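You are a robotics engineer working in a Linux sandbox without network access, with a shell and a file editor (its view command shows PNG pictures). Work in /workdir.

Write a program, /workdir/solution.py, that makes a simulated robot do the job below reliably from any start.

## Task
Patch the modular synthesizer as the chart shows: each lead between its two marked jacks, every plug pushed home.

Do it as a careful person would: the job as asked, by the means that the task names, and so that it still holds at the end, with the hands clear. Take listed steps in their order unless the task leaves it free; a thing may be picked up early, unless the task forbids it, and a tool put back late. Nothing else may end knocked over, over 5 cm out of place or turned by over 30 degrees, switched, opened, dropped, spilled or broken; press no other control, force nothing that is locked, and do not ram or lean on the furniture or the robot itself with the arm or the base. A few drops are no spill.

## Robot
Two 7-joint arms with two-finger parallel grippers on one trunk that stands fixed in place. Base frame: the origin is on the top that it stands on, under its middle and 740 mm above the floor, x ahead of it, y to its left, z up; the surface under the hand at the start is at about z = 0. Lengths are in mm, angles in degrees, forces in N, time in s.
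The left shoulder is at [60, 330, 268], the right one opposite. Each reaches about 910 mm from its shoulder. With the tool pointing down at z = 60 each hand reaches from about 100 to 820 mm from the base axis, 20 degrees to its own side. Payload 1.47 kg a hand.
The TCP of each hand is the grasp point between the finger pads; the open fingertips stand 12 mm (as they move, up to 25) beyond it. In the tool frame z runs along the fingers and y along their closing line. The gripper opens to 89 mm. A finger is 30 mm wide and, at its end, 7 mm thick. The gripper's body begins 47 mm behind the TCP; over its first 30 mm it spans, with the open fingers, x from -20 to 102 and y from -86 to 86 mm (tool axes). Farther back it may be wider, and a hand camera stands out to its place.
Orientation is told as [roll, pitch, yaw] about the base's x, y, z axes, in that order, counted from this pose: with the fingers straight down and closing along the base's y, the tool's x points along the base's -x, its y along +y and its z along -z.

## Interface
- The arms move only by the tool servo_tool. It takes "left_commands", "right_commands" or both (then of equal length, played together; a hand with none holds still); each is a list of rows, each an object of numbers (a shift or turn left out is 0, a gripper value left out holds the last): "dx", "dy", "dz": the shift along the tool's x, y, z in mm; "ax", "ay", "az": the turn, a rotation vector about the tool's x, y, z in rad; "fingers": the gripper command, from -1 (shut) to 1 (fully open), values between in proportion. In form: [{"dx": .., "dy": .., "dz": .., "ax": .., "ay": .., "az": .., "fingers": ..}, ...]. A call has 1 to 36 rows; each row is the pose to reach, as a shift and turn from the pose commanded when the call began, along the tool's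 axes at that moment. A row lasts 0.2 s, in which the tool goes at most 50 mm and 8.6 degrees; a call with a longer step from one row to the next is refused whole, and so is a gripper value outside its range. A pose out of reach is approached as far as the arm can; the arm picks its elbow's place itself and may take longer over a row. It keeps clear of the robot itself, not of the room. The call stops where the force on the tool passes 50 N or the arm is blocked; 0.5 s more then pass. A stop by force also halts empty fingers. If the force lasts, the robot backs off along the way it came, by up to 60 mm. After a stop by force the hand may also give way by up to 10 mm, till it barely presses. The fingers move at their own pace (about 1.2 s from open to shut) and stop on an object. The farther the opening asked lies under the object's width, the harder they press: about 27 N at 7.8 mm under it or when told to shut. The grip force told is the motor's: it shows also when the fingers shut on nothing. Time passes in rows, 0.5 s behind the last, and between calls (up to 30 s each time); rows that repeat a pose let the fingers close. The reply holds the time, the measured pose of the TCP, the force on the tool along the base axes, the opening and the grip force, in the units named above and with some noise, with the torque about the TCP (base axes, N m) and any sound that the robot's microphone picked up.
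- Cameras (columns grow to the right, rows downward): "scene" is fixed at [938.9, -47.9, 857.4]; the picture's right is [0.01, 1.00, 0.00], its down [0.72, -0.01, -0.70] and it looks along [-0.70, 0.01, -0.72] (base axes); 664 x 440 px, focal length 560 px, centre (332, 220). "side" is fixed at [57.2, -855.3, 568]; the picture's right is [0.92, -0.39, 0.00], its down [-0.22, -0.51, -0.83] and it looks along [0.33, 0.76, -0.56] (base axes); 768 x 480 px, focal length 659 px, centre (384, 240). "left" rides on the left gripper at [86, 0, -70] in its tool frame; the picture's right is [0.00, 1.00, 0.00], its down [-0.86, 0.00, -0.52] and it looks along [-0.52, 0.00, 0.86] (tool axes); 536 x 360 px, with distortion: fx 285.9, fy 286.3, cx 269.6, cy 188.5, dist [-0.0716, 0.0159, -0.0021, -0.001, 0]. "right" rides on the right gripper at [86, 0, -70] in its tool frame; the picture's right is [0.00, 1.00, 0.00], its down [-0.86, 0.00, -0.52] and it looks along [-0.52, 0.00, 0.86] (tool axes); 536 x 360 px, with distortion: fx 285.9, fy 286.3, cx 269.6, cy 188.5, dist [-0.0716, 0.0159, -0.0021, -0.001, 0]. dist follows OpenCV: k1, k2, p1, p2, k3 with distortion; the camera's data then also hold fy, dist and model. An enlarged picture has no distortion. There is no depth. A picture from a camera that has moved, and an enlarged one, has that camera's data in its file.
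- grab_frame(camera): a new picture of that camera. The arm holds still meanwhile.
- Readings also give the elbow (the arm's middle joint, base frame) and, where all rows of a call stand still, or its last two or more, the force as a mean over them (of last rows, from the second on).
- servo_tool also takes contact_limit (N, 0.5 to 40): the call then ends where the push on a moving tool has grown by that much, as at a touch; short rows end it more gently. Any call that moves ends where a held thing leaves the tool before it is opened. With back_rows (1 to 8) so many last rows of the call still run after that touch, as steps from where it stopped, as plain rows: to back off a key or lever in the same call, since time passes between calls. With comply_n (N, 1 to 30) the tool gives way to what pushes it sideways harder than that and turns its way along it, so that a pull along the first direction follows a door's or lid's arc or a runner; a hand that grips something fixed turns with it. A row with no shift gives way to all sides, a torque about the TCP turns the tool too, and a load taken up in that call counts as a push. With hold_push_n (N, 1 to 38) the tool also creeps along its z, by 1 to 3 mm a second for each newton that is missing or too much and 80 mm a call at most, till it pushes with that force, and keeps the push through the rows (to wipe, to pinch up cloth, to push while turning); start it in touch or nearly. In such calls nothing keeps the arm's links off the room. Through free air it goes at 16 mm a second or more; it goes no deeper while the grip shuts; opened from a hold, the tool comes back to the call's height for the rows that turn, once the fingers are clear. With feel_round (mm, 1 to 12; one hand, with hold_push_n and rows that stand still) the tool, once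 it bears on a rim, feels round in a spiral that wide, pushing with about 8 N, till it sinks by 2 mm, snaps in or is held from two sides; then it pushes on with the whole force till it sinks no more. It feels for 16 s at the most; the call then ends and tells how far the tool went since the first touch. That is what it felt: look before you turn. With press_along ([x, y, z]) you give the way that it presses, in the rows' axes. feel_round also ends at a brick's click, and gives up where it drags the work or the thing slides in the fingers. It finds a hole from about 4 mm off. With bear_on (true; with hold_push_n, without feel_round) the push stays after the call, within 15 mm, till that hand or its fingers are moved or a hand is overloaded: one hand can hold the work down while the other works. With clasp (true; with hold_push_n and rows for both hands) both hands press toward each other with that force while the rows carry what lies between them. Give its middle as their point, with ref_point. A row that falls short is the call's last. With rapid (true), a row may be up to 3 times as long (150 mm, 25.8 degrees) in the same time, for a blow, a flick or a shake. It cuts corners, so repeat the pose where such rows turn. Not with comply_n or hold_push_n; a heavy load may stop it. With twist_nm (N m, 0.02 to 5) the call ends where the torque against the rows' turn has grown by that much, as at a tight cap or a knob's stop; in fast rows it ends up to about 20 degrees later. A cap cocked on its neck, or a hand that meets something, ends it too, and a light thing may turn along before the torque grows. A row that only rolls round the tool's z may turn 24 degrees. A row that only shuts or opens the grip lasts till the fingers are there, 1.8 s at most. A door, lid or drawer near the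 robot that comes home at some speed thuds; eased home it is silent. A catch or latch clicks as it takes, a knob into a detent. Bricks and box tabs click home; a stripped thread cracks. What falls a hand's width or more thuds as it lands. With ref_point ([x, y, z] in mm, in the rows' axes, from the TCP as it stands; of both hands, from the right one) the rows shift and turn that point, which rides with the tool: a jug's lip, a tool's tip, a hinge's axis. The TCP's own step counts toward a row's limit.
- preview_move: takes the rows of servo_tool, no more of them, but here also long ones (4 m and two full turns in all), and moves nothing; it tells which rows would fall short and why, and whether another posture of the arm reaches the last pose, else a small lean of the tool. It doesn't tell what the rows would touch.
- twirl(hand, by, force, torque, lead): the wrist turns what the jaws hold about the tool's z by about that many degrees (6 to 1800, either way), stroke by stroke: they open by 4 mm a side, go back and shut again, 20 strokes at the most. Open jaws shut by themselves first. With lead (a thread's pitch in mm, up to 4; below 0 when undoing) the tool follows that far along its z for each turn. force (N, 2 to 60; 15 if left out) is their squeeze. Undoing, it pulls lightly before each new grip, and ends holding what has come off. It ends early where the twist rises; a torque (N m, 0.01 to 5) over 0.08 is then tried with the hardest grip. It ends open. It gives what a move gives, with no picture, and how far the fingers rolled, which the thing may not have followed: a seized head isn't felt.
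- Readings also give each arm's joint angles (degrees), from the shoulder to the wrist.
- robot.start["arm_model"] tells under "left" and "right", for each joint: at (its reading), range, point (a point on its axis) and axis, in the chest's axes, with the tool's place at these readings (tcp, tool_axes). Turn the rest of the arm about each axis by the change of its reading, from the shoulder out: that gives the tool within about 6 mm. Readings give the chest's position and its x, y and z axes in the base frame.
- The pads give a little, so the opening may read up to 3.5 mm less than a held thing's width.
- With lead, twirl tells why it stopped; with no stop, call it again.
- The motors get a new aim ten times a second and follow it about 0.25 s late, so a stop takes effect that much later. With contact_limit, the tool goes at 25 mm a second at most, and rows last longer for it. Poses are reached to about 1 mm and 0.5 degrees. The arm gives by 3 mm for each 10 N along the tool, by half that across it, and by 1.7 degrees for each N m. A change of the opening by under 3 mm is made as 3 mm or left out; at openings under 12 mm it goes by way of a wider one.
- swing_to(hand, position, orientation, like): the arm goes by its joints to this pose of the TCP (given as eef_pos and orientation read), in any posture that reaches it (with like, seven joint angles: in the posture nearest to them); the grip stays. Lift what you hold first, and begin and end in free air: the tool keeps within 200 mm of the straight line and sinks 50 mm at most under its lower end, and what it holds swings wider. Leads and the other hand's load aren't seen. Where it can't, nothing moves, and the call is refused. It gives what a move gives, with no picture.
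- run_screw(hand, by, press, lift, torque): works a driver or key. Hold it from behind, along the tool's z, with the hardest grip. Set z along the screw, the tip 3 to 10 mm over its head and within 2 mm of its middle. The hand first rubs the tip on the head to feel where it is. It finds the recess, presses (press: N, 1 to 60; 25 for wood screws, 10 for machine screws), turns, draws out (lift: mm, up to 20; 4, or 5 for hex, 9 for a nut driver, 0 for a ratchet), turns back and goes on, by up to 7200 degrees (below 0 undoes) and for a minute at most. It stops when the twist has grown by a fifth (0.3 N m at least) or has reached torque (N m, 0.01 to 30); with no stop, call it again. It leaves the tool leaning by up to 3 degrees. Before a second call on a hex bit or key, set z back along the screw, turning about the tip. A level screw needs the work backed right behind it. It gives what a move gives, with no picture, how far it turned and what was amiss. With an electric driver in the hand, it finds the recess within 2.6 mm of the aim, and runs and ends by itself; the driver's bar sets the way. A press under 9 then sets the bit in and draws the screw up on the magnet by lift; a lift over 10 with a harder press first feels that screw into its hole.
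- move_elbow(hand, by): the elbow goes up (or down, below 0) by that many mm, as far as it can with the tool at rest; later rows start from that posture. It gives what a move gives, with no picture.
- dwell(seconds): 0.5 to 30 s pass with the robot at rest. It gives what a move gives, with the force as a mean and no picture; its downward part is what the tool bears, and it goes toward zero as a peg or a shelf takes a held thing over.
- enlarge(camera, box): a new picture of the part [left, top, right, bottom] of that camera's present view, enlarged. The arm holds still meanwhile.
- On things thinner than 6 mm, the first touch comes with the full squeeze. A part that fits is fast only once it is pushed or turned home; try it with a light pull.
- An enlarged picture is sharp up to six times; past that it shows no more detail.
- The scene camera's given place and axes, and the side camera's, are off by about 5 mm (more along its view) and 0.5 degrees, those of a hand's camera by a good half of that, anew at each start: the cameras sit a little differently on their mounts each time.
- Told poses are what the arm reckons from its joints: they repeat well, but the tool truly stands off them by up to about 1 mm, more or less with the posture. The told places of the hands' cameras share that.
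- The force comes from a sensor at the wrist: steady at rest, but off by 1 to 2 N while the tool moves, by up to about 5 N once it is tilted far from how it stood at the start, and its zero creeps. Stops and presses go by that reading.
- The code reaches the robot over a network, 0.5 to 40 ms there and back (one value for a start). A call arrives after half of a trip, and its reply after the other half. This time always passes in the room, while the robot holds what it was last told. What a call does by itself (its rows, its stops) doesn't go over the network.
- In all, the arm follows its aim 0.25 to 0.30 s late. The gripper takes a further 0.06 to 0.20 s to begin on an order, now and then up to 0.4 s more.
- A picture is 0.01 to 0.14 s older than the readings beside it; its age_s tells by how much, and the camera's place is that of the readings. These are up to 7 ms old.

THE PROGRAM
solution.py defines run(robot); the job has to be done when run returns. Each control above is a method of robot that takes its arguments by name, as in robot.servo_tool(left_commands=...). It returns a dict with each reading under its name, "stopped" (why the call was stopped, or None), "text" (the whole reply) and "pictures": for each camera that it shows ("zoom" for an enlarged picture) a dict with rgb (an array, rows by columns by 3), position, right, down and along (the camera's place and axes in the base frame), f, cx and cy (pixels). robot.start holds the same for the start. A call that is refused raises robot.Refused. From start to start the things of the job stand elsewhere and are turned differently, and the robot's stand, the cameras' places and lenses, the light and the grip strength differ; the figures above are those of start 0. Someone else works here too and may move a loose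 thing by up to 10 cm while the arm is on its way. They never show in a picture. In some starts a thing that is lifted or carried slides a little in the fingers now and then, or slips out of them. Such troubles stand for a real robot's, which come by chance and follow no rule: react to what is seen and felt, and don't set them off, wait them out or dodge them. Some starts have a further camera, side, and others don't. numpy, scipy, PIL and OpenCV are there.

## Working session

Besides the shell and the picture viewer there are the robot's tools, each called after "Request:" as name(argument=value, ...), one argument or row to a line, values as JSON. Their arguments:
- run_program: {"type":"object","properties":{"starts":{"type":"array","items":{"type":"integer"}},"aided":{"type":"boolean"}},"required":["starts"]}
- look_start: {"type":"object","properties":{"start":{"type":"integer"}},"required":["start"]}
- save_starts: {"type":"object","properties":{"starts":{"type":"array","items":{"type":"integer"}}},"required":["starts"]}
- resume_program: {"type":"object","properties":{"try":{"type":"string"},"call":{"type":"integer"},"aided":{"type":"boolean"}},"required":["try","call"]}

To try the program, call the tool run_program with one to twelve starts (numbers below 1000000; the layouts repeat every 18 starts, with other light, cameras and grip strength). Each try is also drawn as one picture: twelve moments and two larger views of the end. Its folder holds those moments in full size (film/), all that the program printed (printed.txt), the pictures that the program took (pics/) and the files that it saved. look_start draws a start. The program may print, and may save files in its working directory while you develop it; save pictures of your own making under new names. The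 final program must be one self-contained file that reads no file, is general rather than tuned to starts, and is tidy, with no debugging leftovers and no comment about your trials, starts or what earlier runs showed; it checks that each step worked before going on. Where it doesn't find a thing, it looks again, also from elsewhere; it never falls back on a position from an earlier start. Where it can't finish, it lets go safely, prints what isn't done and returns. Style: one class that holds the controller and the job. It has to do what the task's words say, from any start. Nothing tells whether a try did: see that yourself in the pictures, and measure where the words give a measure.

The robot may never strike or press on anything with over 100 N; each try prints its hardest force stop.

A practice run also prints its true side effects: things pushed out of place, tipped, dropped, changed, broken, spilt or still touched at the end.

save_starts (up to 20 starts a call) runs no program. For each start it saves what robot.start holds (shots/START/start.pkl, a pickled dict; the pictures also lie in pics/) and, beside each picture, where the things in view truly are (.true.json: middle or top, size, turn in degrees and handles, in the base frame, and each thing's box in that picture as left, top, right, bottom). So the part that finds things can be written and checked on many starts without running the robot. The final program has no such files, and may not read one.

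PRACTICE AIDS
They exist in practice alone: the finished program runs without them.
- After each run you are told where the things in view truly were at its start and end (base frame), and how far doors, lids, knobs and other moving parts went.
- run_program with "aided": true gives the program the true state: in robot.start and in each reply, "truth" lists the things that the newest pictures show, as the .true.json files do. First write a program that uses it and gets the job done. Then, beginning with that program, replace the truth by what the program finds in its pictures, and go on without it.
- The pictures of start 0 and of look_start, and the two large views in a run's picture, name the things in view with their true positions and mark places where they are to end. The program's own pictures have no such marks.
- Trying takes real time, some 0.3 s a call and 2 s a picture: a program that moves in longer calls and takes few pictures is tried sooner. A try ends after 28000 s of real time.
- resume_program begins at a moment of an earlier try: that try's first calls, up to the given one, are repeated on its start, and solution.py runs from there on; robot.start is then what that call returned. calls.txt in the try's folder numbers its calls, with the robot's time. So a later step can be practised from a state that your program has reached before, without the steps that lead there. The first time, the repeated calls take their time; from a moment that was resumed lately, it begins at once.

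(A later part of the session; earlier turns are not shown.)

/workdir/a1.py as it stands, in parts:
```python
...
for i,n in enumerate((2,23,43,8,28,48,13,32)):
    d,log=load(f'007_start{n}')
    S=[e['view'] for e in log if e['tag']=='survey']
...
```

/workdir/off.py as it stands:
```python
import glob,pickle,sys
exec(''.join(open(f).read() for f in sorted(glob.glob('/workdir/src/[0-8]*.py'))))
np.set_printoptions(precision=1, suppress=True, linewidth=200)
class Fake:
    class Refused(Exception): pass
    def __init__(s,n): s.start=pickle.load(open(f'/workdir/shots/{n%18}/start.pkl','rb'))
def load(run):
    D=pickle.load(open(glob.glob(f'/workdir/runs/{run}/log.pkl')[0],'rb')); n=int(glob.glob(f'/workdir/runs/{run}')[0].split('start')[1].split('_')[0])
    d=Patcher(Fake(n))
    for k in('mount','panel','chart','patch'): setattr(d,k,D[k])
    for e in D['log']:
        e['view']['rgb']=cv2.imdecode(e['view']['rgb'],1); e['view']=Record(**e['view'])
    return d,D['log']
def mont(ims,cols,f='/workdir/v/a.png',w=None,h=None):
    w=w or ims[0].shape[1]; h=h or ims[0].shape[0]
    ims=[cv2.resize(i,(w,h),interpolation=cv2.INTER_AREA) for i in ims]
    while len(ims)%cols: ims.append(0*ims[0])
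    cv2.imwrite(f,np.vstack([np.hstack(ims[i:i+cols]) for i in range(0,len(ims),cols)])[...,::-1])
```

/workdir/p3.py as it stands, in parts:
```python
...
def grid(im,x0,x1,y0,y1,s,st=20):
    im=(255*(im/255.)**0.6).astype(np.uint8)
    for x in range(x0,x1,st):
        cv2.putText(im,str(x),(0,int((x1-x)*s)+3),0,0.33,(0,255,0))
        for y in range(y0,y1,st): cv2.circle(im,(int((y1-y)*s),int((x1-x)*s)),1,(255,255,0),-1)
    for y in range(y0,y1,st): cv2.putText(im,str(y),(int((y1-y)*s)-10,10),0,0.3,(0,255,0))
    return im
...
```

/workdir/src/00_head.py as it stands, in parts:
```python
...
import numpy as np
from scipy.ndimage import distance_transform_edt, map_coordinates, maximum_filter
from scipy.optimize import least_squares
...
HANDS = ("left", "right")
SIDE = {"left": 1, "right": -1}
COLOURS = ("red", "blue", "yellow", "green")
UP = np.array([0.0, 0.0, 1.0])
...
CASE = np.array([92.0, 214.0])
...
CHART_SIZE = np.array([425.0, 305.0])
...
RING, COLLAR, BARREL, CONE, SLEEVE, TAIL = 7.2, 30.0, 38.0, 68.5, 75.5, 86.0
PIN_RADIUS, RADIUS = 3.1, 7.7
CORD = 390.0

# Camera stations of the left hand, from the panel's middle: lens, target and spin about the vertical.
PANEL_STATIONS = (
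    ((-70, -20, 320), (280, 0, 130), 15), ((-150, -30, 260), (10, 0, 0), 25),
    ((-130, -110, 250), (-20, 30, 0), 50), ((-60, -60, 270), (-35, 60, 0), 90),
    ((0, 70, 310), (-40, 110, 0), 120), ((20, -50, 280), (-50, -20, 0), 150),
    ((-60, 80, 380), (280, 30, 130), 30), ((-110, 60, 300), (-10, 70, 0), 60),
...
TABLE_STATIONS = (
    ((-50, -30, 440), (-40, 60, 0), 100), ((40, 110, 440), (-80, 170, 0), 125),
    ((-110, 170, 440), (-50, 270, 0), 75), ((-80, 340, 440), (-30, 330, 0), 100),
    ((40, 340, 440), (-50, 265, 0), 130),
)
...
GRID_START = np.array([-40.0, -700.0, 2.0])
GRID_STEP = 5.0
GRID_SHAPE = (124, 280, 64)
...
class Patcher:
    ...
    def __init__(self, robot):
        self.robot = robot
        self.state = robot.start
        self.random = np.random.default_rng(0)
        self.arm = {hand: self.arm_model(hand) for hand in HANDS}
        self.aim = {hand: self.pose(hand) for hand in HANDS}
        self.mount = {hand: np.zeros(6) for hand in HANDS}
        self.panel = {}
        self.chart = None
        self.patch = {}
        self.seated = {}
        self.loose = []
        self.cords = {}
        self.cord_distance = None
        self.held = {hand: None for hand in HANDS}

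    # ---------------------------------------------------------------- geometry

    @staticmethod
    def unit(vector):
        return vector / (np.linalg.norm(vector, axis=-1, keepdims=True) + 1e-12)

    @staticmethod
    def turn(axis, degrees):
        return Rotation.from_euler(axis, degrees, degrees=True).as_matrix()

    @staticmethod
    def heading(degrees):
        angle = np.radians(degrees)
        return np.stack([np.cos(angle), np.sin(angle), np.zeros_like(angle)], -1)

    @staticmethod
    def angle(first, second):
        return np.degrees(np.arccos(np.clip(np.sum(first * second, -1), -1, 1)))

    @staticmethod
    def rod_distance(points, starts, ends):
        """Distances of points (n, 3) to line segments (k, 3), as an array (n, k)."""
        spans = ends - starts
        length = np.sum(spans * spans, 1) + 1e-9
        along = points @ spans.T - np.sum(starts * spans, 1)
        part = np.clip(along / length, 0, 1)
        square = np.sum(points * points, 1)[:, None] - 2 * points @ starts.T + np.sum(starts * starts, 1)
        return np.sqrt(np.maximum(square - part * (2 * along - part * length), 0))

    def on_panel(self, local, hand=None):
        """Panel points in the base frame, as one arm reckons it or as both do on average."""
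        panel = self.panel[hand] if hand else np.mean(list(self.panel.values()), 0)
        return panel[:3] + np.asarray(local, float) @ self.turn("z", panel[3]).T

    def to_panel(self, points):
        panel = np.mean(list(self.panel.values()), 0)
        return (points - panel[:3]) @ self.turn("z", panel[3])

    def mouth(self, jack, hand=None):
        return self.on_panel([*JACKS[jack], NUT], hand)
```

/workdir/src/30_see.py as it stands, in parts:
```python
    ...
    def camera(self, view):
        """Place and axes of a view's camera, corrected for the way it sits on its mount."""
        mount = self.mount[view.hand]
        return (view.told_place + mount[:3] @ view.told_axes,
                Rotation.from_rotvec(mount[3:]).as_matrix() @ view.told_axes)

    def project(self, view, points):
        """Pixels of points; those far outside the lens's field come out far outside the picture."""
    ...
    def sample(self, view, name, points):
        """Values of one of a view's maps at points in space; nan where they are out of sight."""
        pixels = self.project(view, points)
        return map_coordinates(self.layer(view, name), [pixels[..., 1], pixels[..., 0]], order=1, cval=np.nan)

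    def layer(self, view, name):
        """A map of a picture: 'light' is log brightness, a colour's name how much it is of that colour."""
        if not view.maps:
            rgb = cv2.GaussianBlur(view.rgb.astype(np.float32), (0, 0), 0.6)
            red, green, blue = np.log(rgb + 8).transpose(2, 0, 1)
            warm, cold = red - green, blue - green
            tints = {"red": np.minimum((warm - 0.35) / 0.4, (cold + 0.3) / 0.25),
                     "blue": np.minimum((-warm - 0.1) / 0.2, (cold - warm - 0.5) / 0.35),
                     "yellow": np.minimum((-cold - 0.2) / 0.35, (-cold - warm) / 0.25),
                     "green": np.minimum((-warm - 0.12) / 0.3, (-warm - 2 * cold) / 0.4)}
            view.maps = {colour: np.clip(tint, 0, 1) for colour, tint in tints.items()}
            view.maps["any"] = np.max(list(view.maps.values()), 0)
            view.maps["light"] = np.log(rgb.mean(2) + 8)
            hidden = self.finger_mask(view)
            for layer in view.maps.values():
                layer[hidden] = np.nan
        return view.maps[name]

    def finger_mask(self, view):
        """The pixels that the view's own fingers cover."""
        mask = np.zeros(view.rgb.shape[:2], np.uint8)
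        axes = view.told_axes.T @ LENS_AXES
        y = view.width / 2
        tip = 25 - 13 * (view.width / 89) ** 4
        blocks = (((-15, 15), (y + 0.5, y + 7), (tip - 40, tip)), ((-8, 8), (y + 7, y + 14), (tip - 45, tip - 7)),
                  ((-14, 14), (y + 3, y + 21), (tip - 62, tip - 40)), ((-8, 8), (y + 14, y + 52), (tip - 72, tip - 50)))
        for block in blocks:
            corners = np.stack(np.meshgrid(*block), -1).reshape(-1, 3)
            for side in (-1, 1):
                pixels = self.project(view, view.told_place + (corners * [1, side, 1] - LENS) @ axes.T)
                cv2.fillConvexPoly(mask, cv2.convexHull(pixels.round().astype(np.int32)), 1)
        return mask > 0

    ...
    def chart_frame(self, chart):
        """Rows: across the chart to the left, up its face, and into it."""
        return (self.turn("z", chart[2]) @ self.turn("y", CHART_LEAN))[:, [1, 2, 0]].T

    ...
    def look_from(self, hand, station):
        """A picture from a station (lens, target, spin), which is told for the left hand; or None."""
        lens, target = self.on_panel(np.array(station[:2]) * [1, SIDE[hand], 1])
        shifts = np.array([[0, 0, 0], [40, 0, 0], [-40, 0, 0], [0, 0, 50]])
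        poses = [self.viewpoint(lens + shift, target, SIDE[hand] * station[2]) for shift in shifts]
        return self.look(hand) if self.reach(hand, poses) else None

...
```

View /workdir/v/a.png

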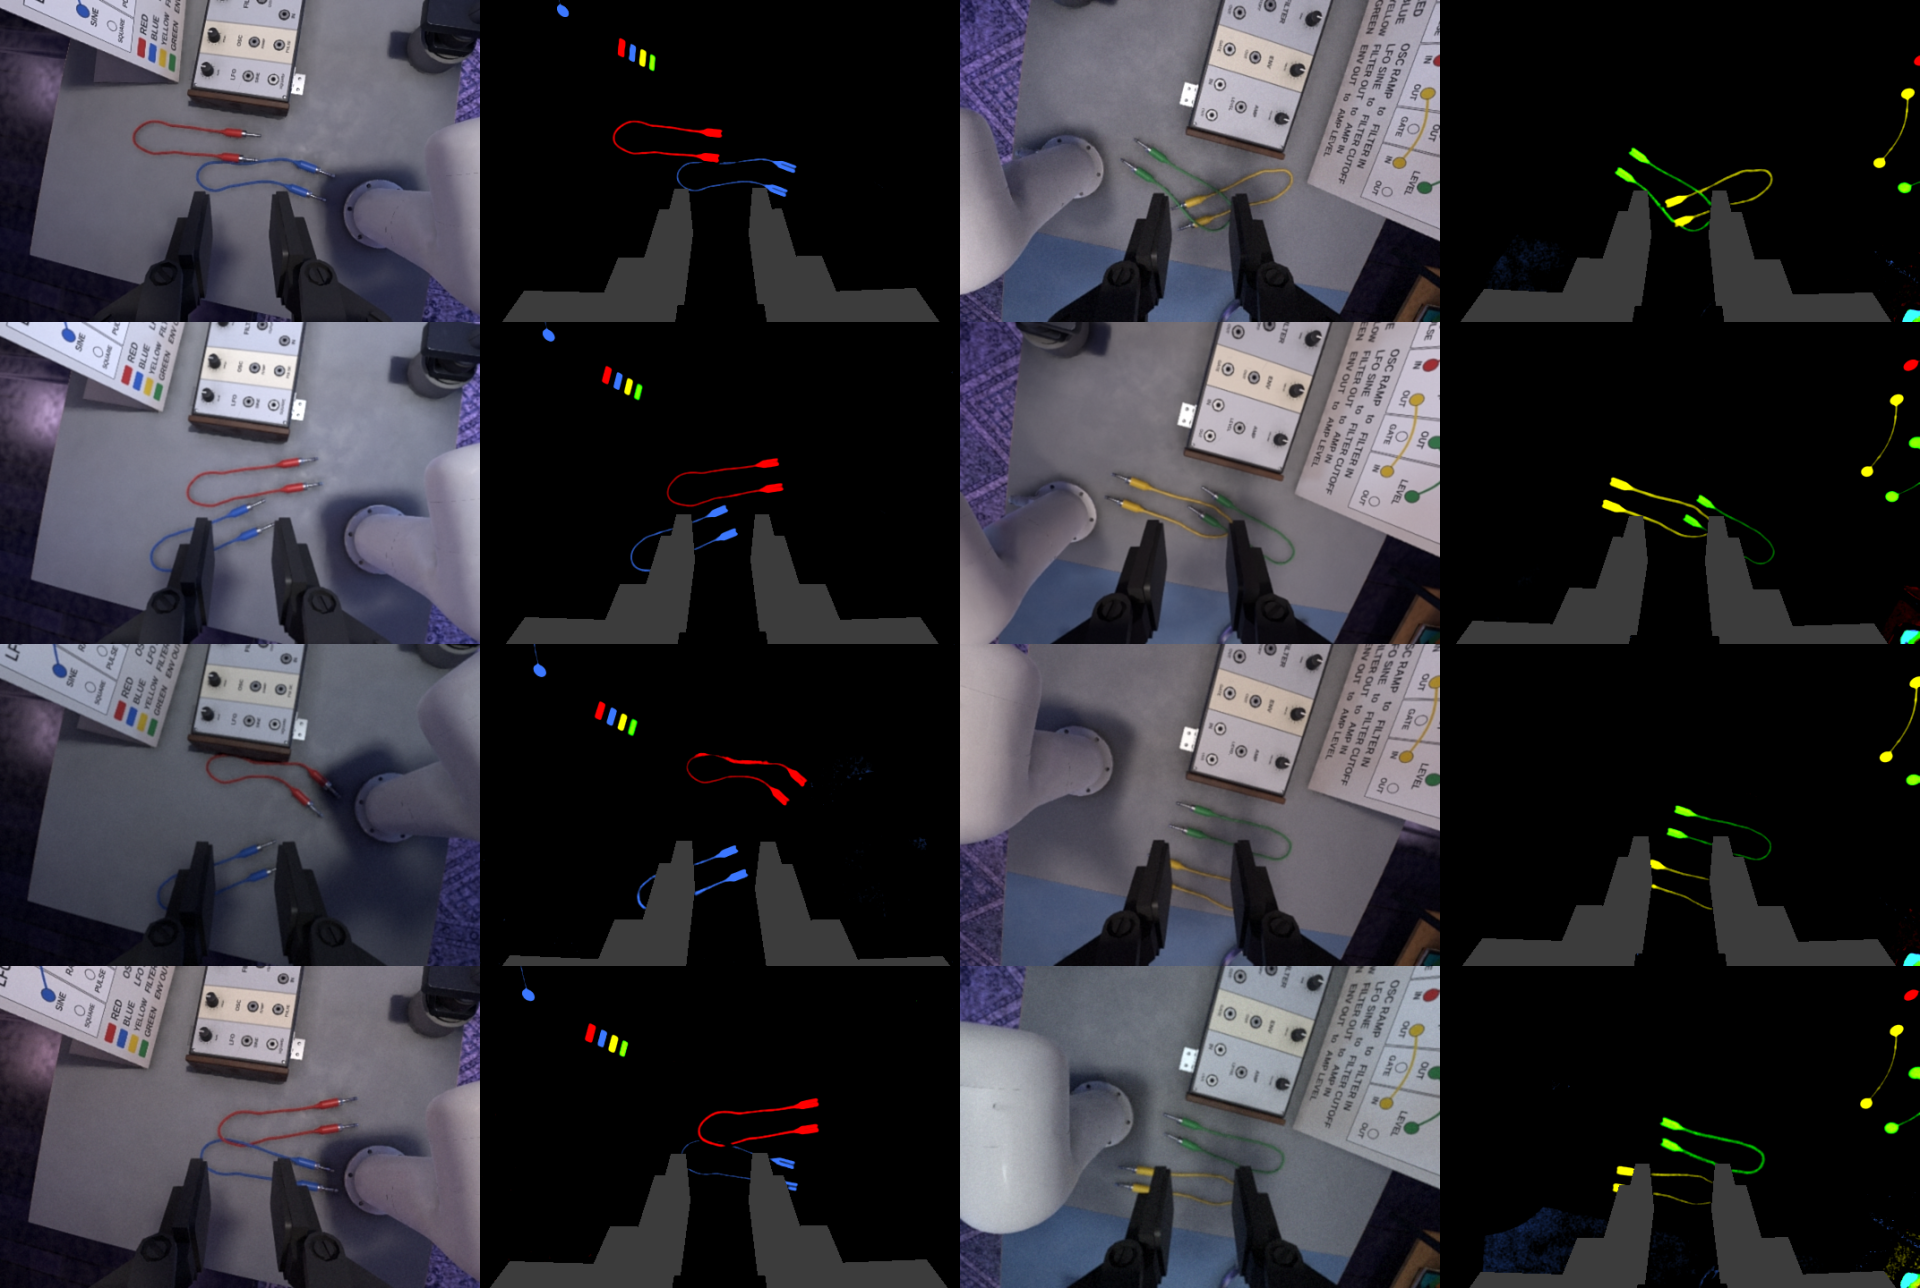

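```bash
cd /workdir && cat > a2.py <<'E'
exec(open('off.py').read())
import matplotlib; matplotlib.use('Agg'); import matplotlib.pyplot as plt
fig,ax=plt.subplots(1,2,figsize=(16,8))
for n in (2,23,43,8,28,48,13,32):
    d,log=load(f'007_start{n}')
    for h in HANDS:
        V=[e['view'] for e in log if e['view'].hand==h]
        def wc(v):
            r,g,b=np.log(cv2.GaussianBlur(v.rgb.astype(np.float32),(0,0),0.6)+8).transpose(2,0,1); return np.stack([r-g,b-g],-1)
        med=np.array([np.median(wc(v).reshape(-1,2),0) for v in V]); print(n,h,(med.mean(0)*100).round(),(med.std(0)*100).round(),int(np.median(V[-2].rgb)))
        for v in V[-5::2]:
            x=wc(v)-med.mean(0)
            g=np.stack(np.meshgrid(np.arange(60,520,1.5),SIDE[h]*np.arange(0,590,1.5),[3]),-1).reshape(-1,3)
            px=d.project(v,g).round().astype(int); ok=(px>=0).all(1)&(px<[536,360]).all(1); px=px[ok]
            p=x[px[:,1],px[:,0]]; c=v.rgb[px[:,1],px[:,0]]/255
            k=(np.linalg.norm(p,axis=1)>0.25)|(np.random.rand(len(p))<0.02); k&=np.random.rand(len(p))<0.3
            ax[int(h=='right')].scatter(p[k,0],p[k,1],c=np.clip(c[k]*1.3,0,1),s=2)
for a in ax: a.grid(); a.set_xlim(-1.5,1.8); a.set_ylim(-1.6,1.3)
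plt.tight_layout(); plt.savefig('v/a.png',dpi=90)
E
python a2.py
```

```text
Traceback (most recent call last):
  File "/workdir/a2.py", line 2, in <module>
    import matplotlib; matplotlib.use('Agg'); import matplotlib.pyplot as plt
    ^^^^^^^^^^^^^^^^^
ModuleNotFoundError: No module named 'matplotlib'
```

View /workdir/v/a.png

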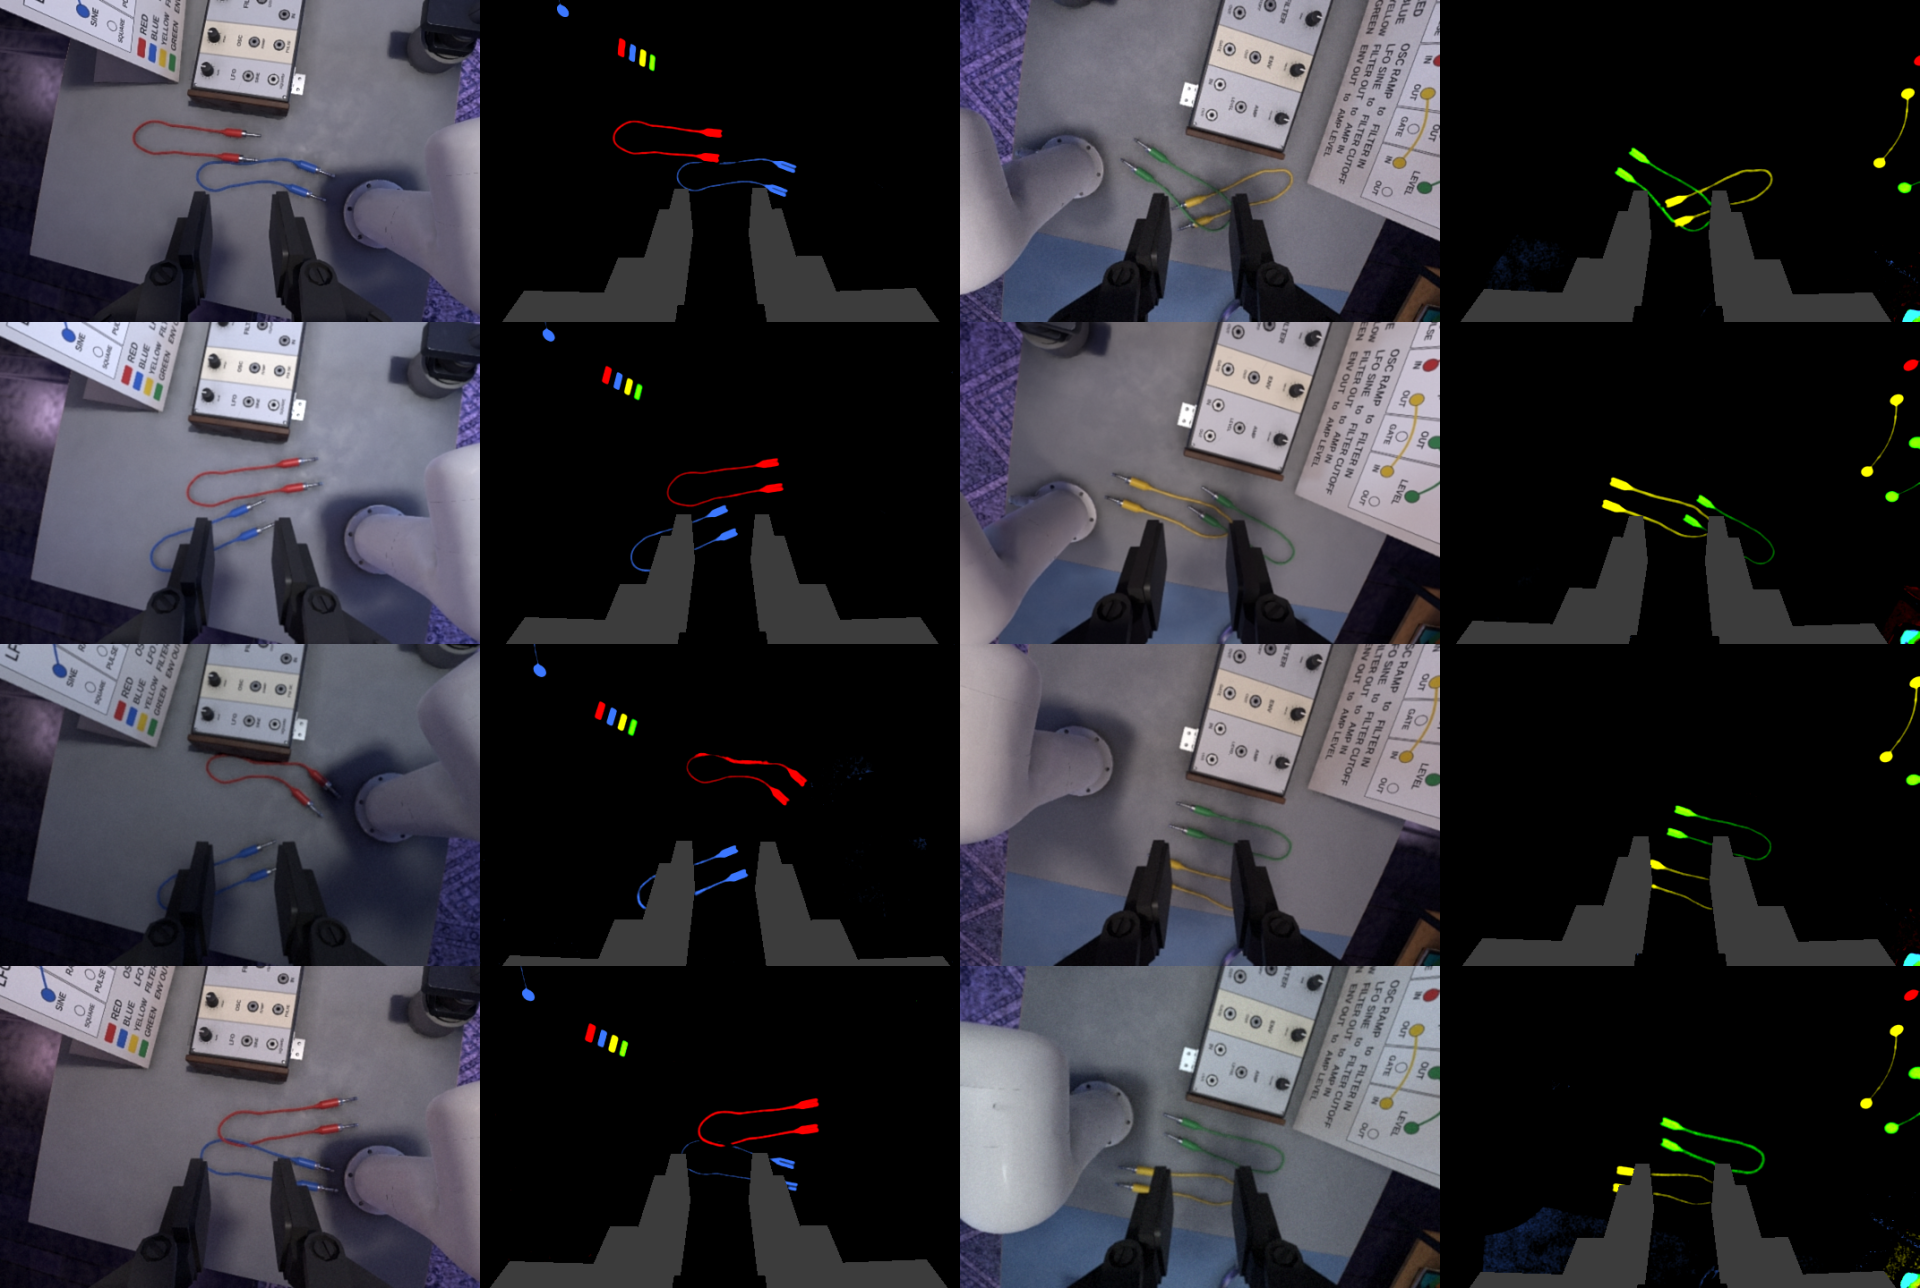

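```bash
cd /workdir && python - <<'E'
s=open('a2.py').read()
s=s.replace("import matplotlib; matplotlib.use('Agg'); import matplotlib.pyplot as plt\nfig,ax=plt.subplots(1,2,figsize=(16,8))","im=np.full((700,800,3),255,np.uint8)\nfor t in np.arange(-1.5,1.6,0.5): cv2.line(im,(int(350+250*t),0),(int(350+250*t),700),(200,200,200)); cv2.line(im,(0,int(300-250*t)),(800,int(300-250*t)),(200,200,200))")
s=s.replace("ax[int(h=='right')].scatter(p[k,0],p[k,1],c=np.clip(c[k]*1.3,0,1),s=2)","im[(300-250*p[k,1]).astype(int).clip(0,699),(350+250*p[k,0]).astype(int).clip(0,799)]=np.clip(c[k]*300,0,255)")
s=s[:s.index("for a in ax")]+"cv2.imwrite('v/a.png',im[...,::-1])"
open('a2.py','w').write(s)
E
python a2.py
```

```text
2 left [ 2. 11.] [1. 2.] 98
2 right [1. 8.] [1. 1.] 111
23 left [0. 9.] [1. 1.] 83
23 right [3. 9.] [1. 1.] 104
43 left [-1. 12.] [1. 2.] 117
43 right [-2. 13.] [1. 1.] 123
8 left [5. 9.] [1. 2.] 100
8 right [5. 7.] [1. 1.] 95
28 left [-3. 13.] [1. 2.] 72
28 right [3. 7.] [1. 1.] 158
48 left [4. 9.] [1. 2.] 89
48 right [5. 7.] [1. 1.] 91
13 left [5. 9.] [1. 2.] 95
13 right [3. 9.] [1. 1.] 105
32 left [2. 7.] [1. 1.] 83
32 right [-4.  8.] [1. 1.] 103
```

View /workdir/v/a.png

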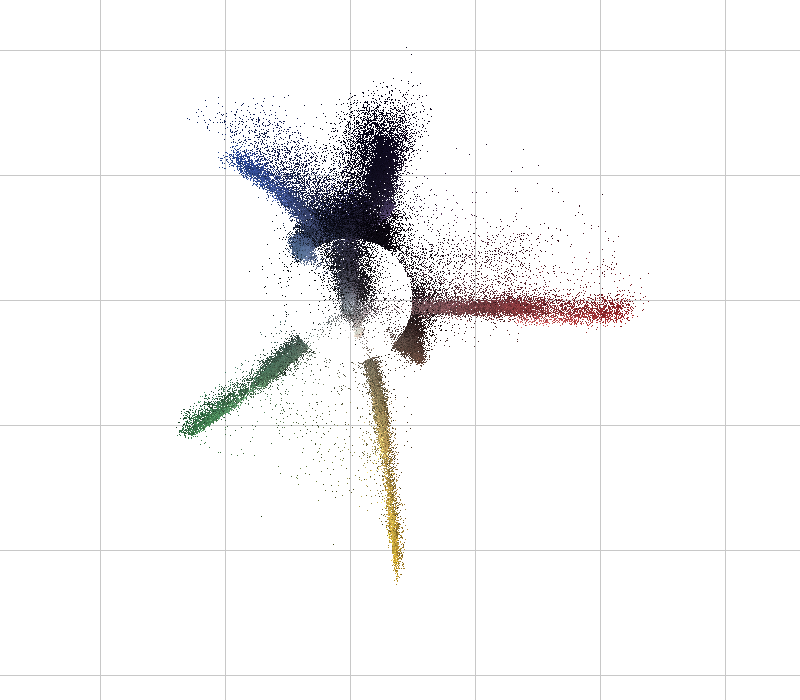

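```bash
cd /workdir && python - <<'E'
s=open('src/30_see.py').read()
a=s.index("    def layer(self, view, name):"); b=s.index("    def finger_mask")
s=s[:a]+'''    @staticmethod
    def chroma(rgb):
        """Log ratios of red and of blue to green."""
        red, green, blue = np.log(rgb + 8.0).transpose(2, 0, 1)
        return np.array([red - green, blue - green], np.float32)

    def layer(self, view, name):
        """A map of a picture: log brightness ('light'), edge strength, or how much it is of a colour."""
        if not view.maps:
            rgb = cv2.GaussianBlur(view.rgb.astype(np.float32), (0, 0), 0.6)
            warm, cold = self.chroma(rgb) - self.grey[view.hand]
            tints = {"red": (warm + np.minimum(cold, -0.2 * cold) - 0.22) / 0.4,
                     "blue": np.maximum(np.minimum((-warm - 0.09) / 0.17, (cold + 0.4 * warm) / 0.15),
                                        (cold - 2 * np.maximum(warm, 0) - 0.85) / 0.3),
                     "yellow": (-cold - np.abs(warm - 0.1) - 0.17) / 0.35,
                     "green": np.minimum((-warm - 0.1) / 0.25, (-cold - 0.4 * warm) / 0.2)}
            view.maps = {colour: np.clip(tint, 0, 1) for colour, tint in tints.items()}
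            view.maps["any"] = np.max(list(view.maps.values()), 0)
            view.maps["light"] = np.log(rgb.mean(2) + 8)
            view.maps["edge"] = np.sum(np.square(np.gradient(rgb, axis=(0, 1))), (0, 3))
            if view.width > 20:
                hidden = self.finger_mask(view)
                for layer in view.maps.values():
                    layer[hidden] = np.nan
        return view.maps[name]

'''+s[b:]
open('src/30_see.py','w').write(s)
s=open('src/00_head.py').read()
s=s.replace('''        self.panel = {}
''','''        self.grey = {hand: np.median(self.chroma(robot.start["pictures"][hand]["rgb"]), (1, 2), keepdims=True)
                     for hand in HANDS}
        self.panel = {}
''')
s=s.replace('''CORD = 390.0
''','''CORD = 390.0

# Spots (distance from the tip, radius there, offset across) that show the plug's colour, and that do not.
PLUG_INSIDE = [(s, RADIUS, y) for s in (41, 47, 53, 59, 65) for y in (-5, 0, 5)] + [(72, 6, 0), (78, 3, 0), (84, 3, 0)]
PLUG_OUTSIDE = ([(s, 0, y) for s in (42, 53, 64) for y in (-10.5, 10.5)] + [(79, 0, -8), (79, 0, 8)]
                + [(34, RADIUS, y) for y in (-4, 0, 4)] + [(s, PIN_RADIUS, 0) for s in (24, 16)])
''')
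open('src/00_head.py','w').write(s)
E
cat > src/40_plug.py <<'E'

    # ---------------------------------------------------------------- cords and plugs

    def sight(self, view, name, points):
        """Like sample, with nan also where the synthesizer's case is in the way."""
        local, lens = self.to_panel(points), self.to_panel(self.camera(view)[0])
        below = np.minimum(local[..., 2:], 0)
        top = local + (lens - local) * below / (below - max(lens[2], 1))
        hidden = (local[..., 2] < -3) & (np.abs(top[..., :2]) < CASE).all(-1)
        return np.where(hidden, np.nan, self.sample(view, name, points))

    def trace(self, views, colour):
        """Points of a lead, and how thick it is there.

        Each pixel of its colour is followed to the height at which the other views show that colour too.
        """
        heights = np.arange(3.0, 310, 3.5)
        points, thickness = [], []
        slim = []
        for view in views:
            tint = self.layer(view, colour)
            slim.append(cv2.morphologyEx(np.nan_to_num(tint), cv2.MORPH_TOPHAT, np.ones((25, 25), np.uint8)))
            view.maps["cord"] = cv2.dilate(slim[-1], np.ones((3, 3), np.uint8)) + 0 * tint
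        for view, tint in zip(views, slim):
            solid = cv2.morphologyEx((tint > 0.5).astype(np.uint8), cv2.MORPH_CLOSE, np.ones((3, 3), np.uint8))
            depth = distance_transform_edt(solid)
            ridge = cv2.GaussianBlur(tint, (0, 0), 1.5) + depth
            rows, columns = np.nonzero((tint > 0.3) & (ridge > 0.75 * maximum_filter(ridge, 3)))
            chosen = self.random.permutation(len(rows))[:900]
            if not len(chosen):
                continue
            rows, columns = rows[chosen], columns[chosen]
            lens, rays = self.camera(view)[0], self.rays(view, np.c_[columns, rows])
            ranges = (heights - lens[2]) / np.minimum(rays[:, 2:], -0.1)
            line = lens + rays[:, None] * ranges[..., None]
            seen = np.array([self.sight(other, "cord", line) for other in views])
            votes = np.nansum(np.clip(seen * 5, 0, 1.6) - 0.6, 0) + 0.45 * (heights < 12)
            best = np.arange(len(rows)), (votes + 0.1 * np.nansum(seen, 0)).argmax(1)
            sure = votes[best] > 2.35
            points += list(line[best][sure])
            thickness += list((depth[rows, columns] * ranges[best] / view.focus[0])[sure])
        points, thickness = np.reshape(points, (-1, 3)), np.array(thickness)
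        on_chart = (points - self.on_chart(self.chart, [0, 0])) @ self.chart_frame(self.chart).T
        keep = (np.abs(on_chart[:, 0]) > CHART_SIZE[0] / 2) | (on_chart[:, 2] < -14) | (points[:, 2] < 9)
        keep &= (np.linalg.norm(points[:, None] - points, axis=2) < 9).sum(1) > 4
        return points[keep], thickness[keep]

    def set_cords(self, cords):
        self.cords = cords
        index = np.rint((np.concatenate([np.zeros((0, 3)), *cords.values()]) - GRID_START) / GRID_STEP).astype(int)
        index = index[((index >= 0) & (index < GRID_SHAPE)).all(1)]
        empty = np.ones(GRID_SHAPE, bool)
        empty[tuple(index.T)] = False
        self.cord_distance = GRID_STEP * distance_transform_edt(empty) if len(index) else None

    def plug_score(self, views, colour, middles, axes):
        """From 0 to 1, how well the views show plugs with these barrel middles and axes."""
        s, radius, across = np.array(PLUG_INSIDE + PLUG_OUTSIDE, float).T[..., None]
        values = []
        for view in views:
            side = self.unit(np.cross(axes, self.camera(view)[0] - middles))[:, None]
            points = (middles[:, None] + (MIDDLE - s) * axes[:, None] + across * side
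                      + np.sqrt(np.maximum(radius ** 2 - across ** 2, 0)) * np.cross(side, axes[:, None]))
            values.append(self.sight(view, colour, points))
        count = np.isfinite(values).sum(0)
        mean = np.nansum(values, 0) / np.maximum(count, min(2, len(views)))
        mean[:, len(PLUG_INSIDE):] += 0.2 * (count[:, len(PLUG_INSIDE):] == 0)
        return mean[:, :len(PLUG_INSIDE)].mean(1) - mean[:, len(PLUG_INSIDE):].mean(1)

    def match_plug(self, views, colour, middle, axis, spread, swing, normal=None):
        """The plug that the views show best near a guess, kept in the plane of a normal if one is given."""
        plane = np.eye(3) - (0 if normal is None else np.outer(normal, normal))
        middles, axes = middle[None], axis[None]
        for scale, count in ((1, 2500), (0.4, 600), (0.2, 300), (0.1, 300), (0.05, 300)):
            parents = self.random.integers(len(middles), size=count)
            noise = scale * self.random.normal(size=(2, count, 3)) @ plane
            middles = np.r_[middles, middles[parents] + spread * noise[0]]
            axes = np.r_[axes, self.unit(axes[parents] + swing * noise[1])]
            score = self.plug_score(views, colour, middles, axes)
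            stray = 0.01 * (np.linalg.norm(middles - middle, axis=1) / spread + np.linalg.norm(axes - axis, axis=1) / swing)
            best = np.argsort(stray - score)[:10]
            middles, axes, score = middles[best], axes[best], score[best]
        middle, axis = middles[:5].mean(0), self.unit(axes[:5].mean(0))
        return Record(colour=colour, tip=middle + MIDDLE * axis, axis=axis, score=score[0])

    def find_plugs(self, views, colour, points, thickness):
        """The plugs at the thick places of a traced lead."""
        plugs = []
        points = points[np.argsort(-thickness)[:np.sum(thickness > 4.5)]]
        for _ in range(6):
            if not len(points):
                break
            near = np.linalg.norm(points - points[0], axis=1) < 18
            plug = self.match_plug(views, colour, points[near].mean(0), UP, 4, 50)
            if plug.score > 0.5:
                plugs.append(plug)
                near |= self.rod_distance(points, *self.barrel(plug))[:, 0] < 14
            points = points[~near]
        plugs.sort(key=lambda plug: -plug.score)
        middles = np.array([plug.tip - MIDDLE * plug.axis for plug in plugs])
        return [plug for i, plug in enumerate(plugs)
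                if all(self.rod_distance(middles[i:i + 1], *self.barrel(other))[0, 0] > 11 for other in plugs[:i])]

    @staticmethod
    def barrel(plug):
        return (plug.tip - COLLAR * plug.axis)[None], (plug.tip - SLEEVE * plug.axis)[None]

    def plug_edges(self, view, tip, axis):
        """Points on a plug's outline, on its barrel's front edge and on its ring, with the ways across and along."""
        offset = self.camera(view)[0] - tip
        offset = offset - (offset @ axis) * axis
        rim = np.arccos(RADIUS / max(np.linalg.norm(offset), 20))
        s = np.r_[np.tile(np.linspace(41, 65, 7), 2), np.full(13, BARREL), np.full(5, RING)][:, None]
        angles = np.r_[np.repeat([-rim, rim], 7), np.linspace(-1.05, 1.05, 13), np.linspace(-0.6, 0.6, 5)][:, None]
        normals = np.cos(angles) * self.unit(offset) + np.sin(angles) * np.cross(axis, self.unit(offset))
        points = tip - s * axis + np.where(s < COLLAR, PIN_RADIUS, RADIUS) * normals
        return points, np.where(s > BARREL, normals, axis), np.where(s > BARREL, axis, np.cross(axis, normals))

    def find_edges(self, view, plug, span):
        """For each of a plug's edge points, the normal of the plane in which the view sees it; 0 if it does not."""
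        points, across, along = self.plug_edges(view, plug.tip, plug.axis)
        steps = np.arange(-span, span, 0.05)

        def profile(name, shift=0.0):
            return self.sample(view, name, points[:, None] + (steps + shift)[:, None] * across[:, None])

        fall = np.nan_to_num(profile(plug.colour, -0.7) - profile(plug.colour, 0.7))
        dark = np.nan_to_num(np.minimum(profile("light", -1.7), profile("light", 1.7)) - profile("light"))
        ring = (np.arange(len(points)) >= len(points) - 5)[:, None]
        response = np.where(ring, dark, fall).clip(0)
        peak = steps[uniform_filter1d(response, 21).argmax(1)]
        near = np.abs(steps - peak[:, None]) < np.where(ring, 1.5, 0.7)
        weights = near * np.where(ring, response, np.nan_to_num(profile("edge")) ** 2)
        found = points + (weights @ steps / (weights.sum(1) + 1e-9))[:, None] * across
        return self.unit(np.cross(found - self.camera(view)[0], along)) * (response.max(1, keepdims=True) > 0.3)

    def fit_plug(self, views, plug, normal=None):
        """A matched plug fitted to its edges in enlarged views; its share of edges that fit is noted."""
        guess = plug
        pivots = np.linalg.svd(guess.axis[None])[2][1:]
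        lenses = [self.camera(view)[0] for view in views]

        def moved(values):
            axis = self.unit(guess.axis + values[3:] @ pivots / 30)
            return guess.tip + values[:3] + BARREL * (axis - guess.axis), axis

        def misfit(values):
            tip, axis = moved(values)
            errors = [np.sum((self.plug_edges(view, tip, axis)[0] - lens) * planes, 1)
                      for view, lens, planes in zip(views, lenses, sightings)]
            return np.r_[np.ravel(errors), 0.01 * values, 0 if normal is None else 30 * axis @ normal]

        values = np.zeros(5)
        for span in (6.0, 3.0, 1.5):
            sightings = [self.find_edges(view, plug, span) for view in views]
            values = least_squares(misfit, values, loss="soft_l1", f_scale=0.1, max_nfev=25).x
            plug = Record(**{**vars(guess), **dict(zip(("tip", "axis"), moved(values)))})
        errors = misfit(values)[:-6].reshape(len(views), -1)
        good = (np.abs(errors) < 0.5) & (errors != 0)
        plug.outline, plug.front, plug.ring = (part.mean() for part in np.split(good, [14, 27], axis=1))
        return plug

    def survey(self, hand):
        """Look over the hand's side of the table; map the cords and find the plugs that lie about."""
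        views = [view for station in TABLE_STATIONS if (view := self.look_from(hand, station))]
        self.study(views)
        return views

    def study(self, views):
        cords, self.loose = {}, []
        for colour in COLOURS:
            cords[colour], thickness = self.trace(views, colour)
            stubs = np.reshape([self.mouth(jack) for jack in self.seated], (-1, 3))
            free = self.rod_distance(cords[colour], stubs, stubs + 60 * UP).min(1, initial=99) > 16
            if any(jack not in self.seated for jack in self.patch[colour]):
                self.loose += self.find_plugs(views, colour, cords[colour][free], thickness[free])
        self.set_cords(cords)
E
sed -i 's/^RING, COLLAR, BARREL, CONE, SLEEVE, TAIL = .*/RING, COLLAR, BARREL, MIDDLE, CONE, SLEEVE, TAIL = 7.2, 30.0, 38.0, 53.0, 68.5, 75.5, 86.0/; s/maximum_filter$/maximum_filter, uniform_filter1d/' src/00_head.py
cat >> off.py <<'E'
RGB=dict(zip(COLOURS,([255,0,0],[60,120,255],[255,255,0],[0,255,0])))
def top(d,side=True):
    im=np.zeros((560,700,3),np.uint8)
    f=lambda p:np.stack([350-p[...,1]/2,330-p[...,0]/2],-1).astype(int)
    g=lambda p:np.stack([350-p[...,1]/2,540-p[...,2]/2],-1).astype(int)
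    cv2.rectangle(im,tuple(f(d.on_panel([92,214,0])).tolist()),tuple(f(d.on_panel([-92,-214,0])).tolist()),(90,90,90))
    for c,P in d.cords.items():
        for q in (f(P),g(P)): im[q[:,1].clip(0,559),q[:,0].clip(0,699)]=RGB[c]
    for p in d.loose:
        for h in(f,g): cv2.line(im,tuple(h(p.tip).tolist()),tuple(h(p.tip-53*p.axis).tolist()),(255,255,255))
    return im
def cmp(p,truth):
    T=[t for t in truth if t['name']==p.colour+' patch plug']; c=p.tip-36*p.axis
    if not T: return 'no truth'
    t=min(T,key=lambda t:np.linalg.norm(c-t['centre']))
    az=np.degrees(np.arctan2(p.axis[1],p.axis[0]))
    return '%s %.2f d%s az%.0f dyaw%.0f el%.0f(%s)'%(p.colour,p.score,c-t['centre'],az,(az+90-t['yaw']+90)%180-90,np.degrees(np.arcsin(p.axis[2])),t.get('tilt'))
E
cat > a3.py <<'E'
exec(open('off.py').read())
import time
ims=[]
for n in (2,23,43,8,28,48,13,32):
    d,log=load(f'007_start{n}')
    S=[e for e in log if e['tag']=='survey']; im=0
    truth=[t for e in S for t in e['truth']]
    for k in(0,5):
        t=time.time(); d.study([e['view'] for e in S[k:k+5]]); im=np.maximum(im,top(d))
        print(n,k,'%.1fs'%(time.time()-t),' | '.join(cmp(p,truth) for p in d.loose))
    ims.append(im[:,:,:][np.r_[30:320,480:560]])
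mont(ims,3)
E
python a3.py
```

```text
2 0 2.0s red 0.97 d[ 2.3  0.5 -6.6] az-175 dyaw2 el-1(90) | red 0.96 d[ 3.4  1.5 -2.5] az-178 dyaw-1 el1(90) | blue 0.97 d[ 2.6  0.8 -3.5] az171 dyaw2 el0(90) | blue 0.96 d[ 2.4  0.7 -0.5] az169 dyaw0 el4(90) | blue 0.71 d[ 5.3 -8.6 15.9] az-174 dyaw17 el29(90) | yellow 0.51 d[540.9 239.5 -18.4] az-54 dyaw-71 el-36(90) | green 0.63 d[149.  377.6   0.8] az-86 dyaw-79 el5(90)
2 5 2.6s yellow 0.98 d[-0.8  1.8  0.9] az-166 dyaw-3 el6(90) | yellow 0.94 d[-1.4  0.8 -1. ] az-165 dyaw-2 el5(90) | yellow 0.74 d[ 0.3  7.  17.4] az-171 dyaw-8 el22(90) | green 0.99 d[-0.2  1.6 -2.6] az170 dyaw-3 el-3(90) | green 0.94 d[ 0.8  0.9 -4.5] az172 dyaw-1 el-9(90) | green 0.77 d[244.4  86.6 190.7] az-175 dyaw12 el65(90)
23 0 2.3s red 0.96 d[ 0.9  0.4 -2.9] az156 dyaw-1 el4(90) | red 0.96 d[ 0.1  0.1 -6.4] az158 dyaw1 el-6(90) | red 0.72 d[378.9 -87.1  72.6] az74 dyaw-83 el-29(90) | red 0.67 d[ 45.7 -15.   22.4] az-14 dyaw9 el47(90) | blue 0.93 d[ 3.5  0.7 -1.6] az169 dyaw-3 el-5(90) | blue 0.73 d[14.7 -0.  -6.8] az169 dyaw-3 el-12(90) | blue 0.66 d[15.1 -1.9 46.3] az170 dyaw-2 el-11(90) | green 0.72 d[341.8 418.5   5.2] az94 dyaw-64 el8(90)
23 5 2.9s red 0.99 d[-0.6  2.4 -0.7] az159 dyaw2 el9(90) | red 0.97 d[ 0.3  1.  -2.2] az157 dyaw-0 el-3(90) | yellow 0.98 d[ 0.4  1.5 -0.3] az-147 dyaw-2 el3(90) | yellow 0.92 d[ 4.8  2.7 -3. ] az-147 dyaw-2 el-2(90) | yellow 0.67 d[ 0.5 13.1 21.4] az-162 dyaw-17 el29(90) | yellow 0.62 d[41.9 35.3 25.6] az39 dyaw4 el38(90) | green 0.97 d[ 0.5  0.8 -1.7] az159 dyaw1 el5(90) | green 0.86 d[ 0.9 -2.1 -6.2] az161 dyaw3 el-3(90) | green 0.79 d[-0.5  6.3 16.5] az150 dyaw-8 el32(90)
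43 0 2.0s red 0.96 d[-0.4 -0.7 -2.7] az-164 dyaw-3 el-3(90) | red 0.95 d[ 1.6 -0.6  0.5] az-162 dyaw-1 el5(90) | blue 0.93 d[ 1.3  1.6 -6. ] az-150 dyaw-3 el-8(90) | blue 0.93 d[ 2.7  4.4 -8.7] az-156 dyaw-9 el-24(90) | green 0.67 d[213.9 443.4   6.8] az98 dyaw-67 el21(90)
43 5 2.6s yellow 0.97 d[ 1.2 -2.6 -2.7] az-163 dyaw3 el-7(90) | yellow 0.96 d[ 1.7 -2.  -2.4] az-165 dyaw1 el-0(90) | yellow 0.68 d[24.3  9.2 26.9] az150 dyaw-44 el75(90) | yellow 0.51 d[221.   57.9 -12.6] az32 dyaw18 el-31(90) | green 0.98 d[ 2.1 -2.3 -2.5] az168 dyaw3 el-7(90) | green 0.96 d[ 0.9 -2.7 -2.7] az170 dyaw5 el1(90) | green 0.59 d[ 44.  -10.3  30.4] az-12 dyaw3 el57(90)
8 0 1.5s red 0.96 d[ 1.2 -0.4 -5.7] az-165 dyaw-1 el-8(90) | red 0.94 d[ 3.1  0.4 -6.6] az-165 dyaw-1 el-9(90) | blue 0.97 d[ 1.5 -0.6  0.7] az-153 dyaw3 el2(90) | blue 0.95 d[ 1.3  1.3 -2.4] az-157 dyaw-1 el-0(90) | yellow 0.59 d[522.6 195.8 -14.8] az43 dyaw50 el-30(90) | yellow 0.51 d[363.9 419.3   2.9] az-85 dyaw-78 el-17(90) | green 0.66 d[173.8 407.6   3.5] az-97 dyaw-78 el15(90)
8 5 2.4s yellow 0.94 d[ 0.4 -1.3 -0.2] az174 dyaw1 el0(90) | yellow 0.93 d[ 0.1 -2.1 -2. ] az173 dyaw0 el-0(90) | green 0.92 d[ 3.8 -2.6 -5.7] az162 dyaw1 el-11(89) | green 0.88 d[ 4.9 -1.  -8.9] az160 dyaw-1 el-15(90)
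28 0 2.3s red 0.94 d[ 1.  -1.8 -5.5] az146 dyaw0 el-10(90) | red 0.93 d[-0.1 -2.8 -5.3] az149 dyaw3 el-1(90) | red 0.82 d[ 1.1  2.  19.9] az139 dyaw-7 el40(90) | blue 0.86 d[ 0.3 -1.9 -5.3] az-147 dyaw0 el-6(90) | blue 0.67 d[ 300.3 -218.2  183.3] az-162 dyaw-15 el40(90) | yellow 0.53 d[365.1 581.5   8.1] az88 dyaw69 el-8(90) | green 0.69 d[300.5 448.3  -0.4] az94 dyaw-58 el-4(92) | green 0.69 d[  2.8  -7.9 -12.6] az-147 dyaw61 el-54(92)
28 5 2.8s red 0.97 d[ 1.4  0.3 -2.3] az147 dyaw1 el-2(90) | yellow 0.96 d[1.6 0.  0.3] az-159 dyaw2 el-2(90) | yellow 0.61 d[46.9 22.  22.5] az29 dyaw10 el37(90) | yellow 0.55 d[195.9 125.7 -10.1] az65 dyaw39 el-15(90) | yellow 0.52 d[145.2  69.    2.4] az172 dyaw-27 el8(90) | green 0.98 d[-0.4  0.7  0.5] az-169 dyaw0 el5(90) | green 0.95 d[ 0.  -0.6 -4.6] az154 dyaw2 el-6(92) | green 0.68 d[46.4 13.6 19.7] az21 dyaw10 el40(90) | green 0.54 d[ 68.8 -45.   -1.7] az163 dyaw11 el5(92)
48 0 2.4s red 0.99 d[ 1.4 -0.7 -1.6] az-163 dyaw-0 el1(90) | red 0.97 d[ 3.   1.2 -4.6] az-164 dyaw-1 el1(90) | red 0.72 d[ 1.8 -3.9 18. ] az-159 dyaw4 el31(90) | blue 0.99 d[ 1.4 -0.5 -2.9] az158 dyaw1 el3(90) | blue 0.94 d[ 0.9 -0.5 -3. ] az159 dyaw2 el4(88) | blue 0.69 d[ 233.  -209.8  186.5] az-168 dyaw35 el50(88) | green 0.67 d[238.2 496.6   6.7] az86 dyaw90 el10(90)
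48 5 2.2s yellow 0.94 d[1.1 2.3 5.5] az171 dyaw-0 el3(90) | yellow 0.83 d[321.3 306.3 119.7] az-17 dyaw-8 el-54(90) | green 0.94 d[ 0.7 -0.9  1.8] az177 dyaw1 el6(90) | green 0.86 d[ 4.2 -1.1 -3.5] az178 dyaw2 el-9(90) | green 0.81 d[278.1 157.5 175.6] az-169 dyaw15 el7(90)
13 0 2.1s red 0.96 d[ 1.2  2.5 -1.7] az-162 dyaw-2 el-1(90) | red 0.94 d[-1.8  2.1 -1.6] az-162 dyaw0 el6(90) | red 0.82 d[ 2.3  0.4 18.4] az-158 dyaw2 el24(90) | red 0.56 d[19.7  1.3 45.9] az-113 dyaw47 el77(90) | blue 0.95 d[ 1.   0.4 -0.2] az172 dyaw-2 el-3(88) | blue 0.93 d[1.8 0.1 1.9] az-178 dyaw3 el1(90) | blue 0.59 d[ 7.9 -6.  29.5] az-174 dyaw7 el26(90) | yellow 0.50 d[386.4 311.7 -14.1] az-37 dyaw-66 el-33(90) | green 0.88 d[-2.7 -0.7 -4. ] az-173 dyaw-2 el3(90) | green 0.65 d[352.6 444.3   9.8] az93 dyaw84 el19(90)
13 5 3.0s red 0.96 d[-1.   2.5 -4.4] az-160 dyaw0 el-1(90) | red 0.73 d[49.5  5.3 14. ] az-1 dyaw-21 el26(90) | red 0.54 d[-0.9 -5.5  3.4] az-133 dyaw29 el19(90) | red 0.50 d[ 19.9 -31.7  61.3] az-154 dyaw6 el9(90) | yellow 0.97 d[ 0.2 -1.4 -2.2] az-150 dyaw1 el1(90) | yellow 0.95 d[-0.2 -1.3 -5. ] az-150 dyaw1 el-8(90) | yellow 0.84 d[-3.2  2.   7.8] az-151 dyaw-0 el-2(90) | yellow 0.76 d[251.5 253.4 119.2] az-40 dyaw-69 el-50(90) | green 0.96 d[-2.9 -0.4 -2.8] az-171 dyaw-1 el0(90) | green 0.94 d[-2.7 -0.6 -1.2] az-170 dyaw1 el4(90) | green 0.68 d[383.2 101.2 186.8] az171 dyaw-18 el46(90) | green 0.67 d[45.7  8.5 16.2] az11 dyaw2 el29(90)
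32 0 1.8s red 0.98 d[ 0.9  0.7 -2.5] az-170 dyaw-1 el1(90) | red 0.97 d[0.8 0.  0.9] az-169 dyaw0 el6(90) | red 0.72 d[ 8.8 -5.8 27.5] az-151 dyaw18 el51(90) | blue 0.91 d[ 3.1 -0.6 -2.4] az-167 dyaw0 el-1(90) | blue 0.82 d[ 2.1 -1.2 -6.2] az-164 dyaw2 el-3(89) | green 0.63 d[243.  404.5   8.7] az-97 dyaw90 el24(90)
32 5 3.1s red 0.96 d[-0.7 -0.9  0.1] az-167 dyaw2 el4(90) | red 0.94 d[ 1.5 -0.1  0.3] az-167 dyaw2 el5(90) | yellow 0.95 d[ 0.5 -0.3 -0.8] az-177 dyaw-2 el5(90) | yellow 0.65 d[-3.7 -2.4 12.4] az-175 dyaw3 el57(90) | yellow 0.63 d[45.5 16.4 22.7] az33 dyaw28 el38(90) | green 0.94 d[-0.5 -0.7 -2.5] az175 dyaw2 el-2(90) | green 0.88 d[ 0.7 -1.  -6.4] az167 dyaw-2 el-7(90)
```

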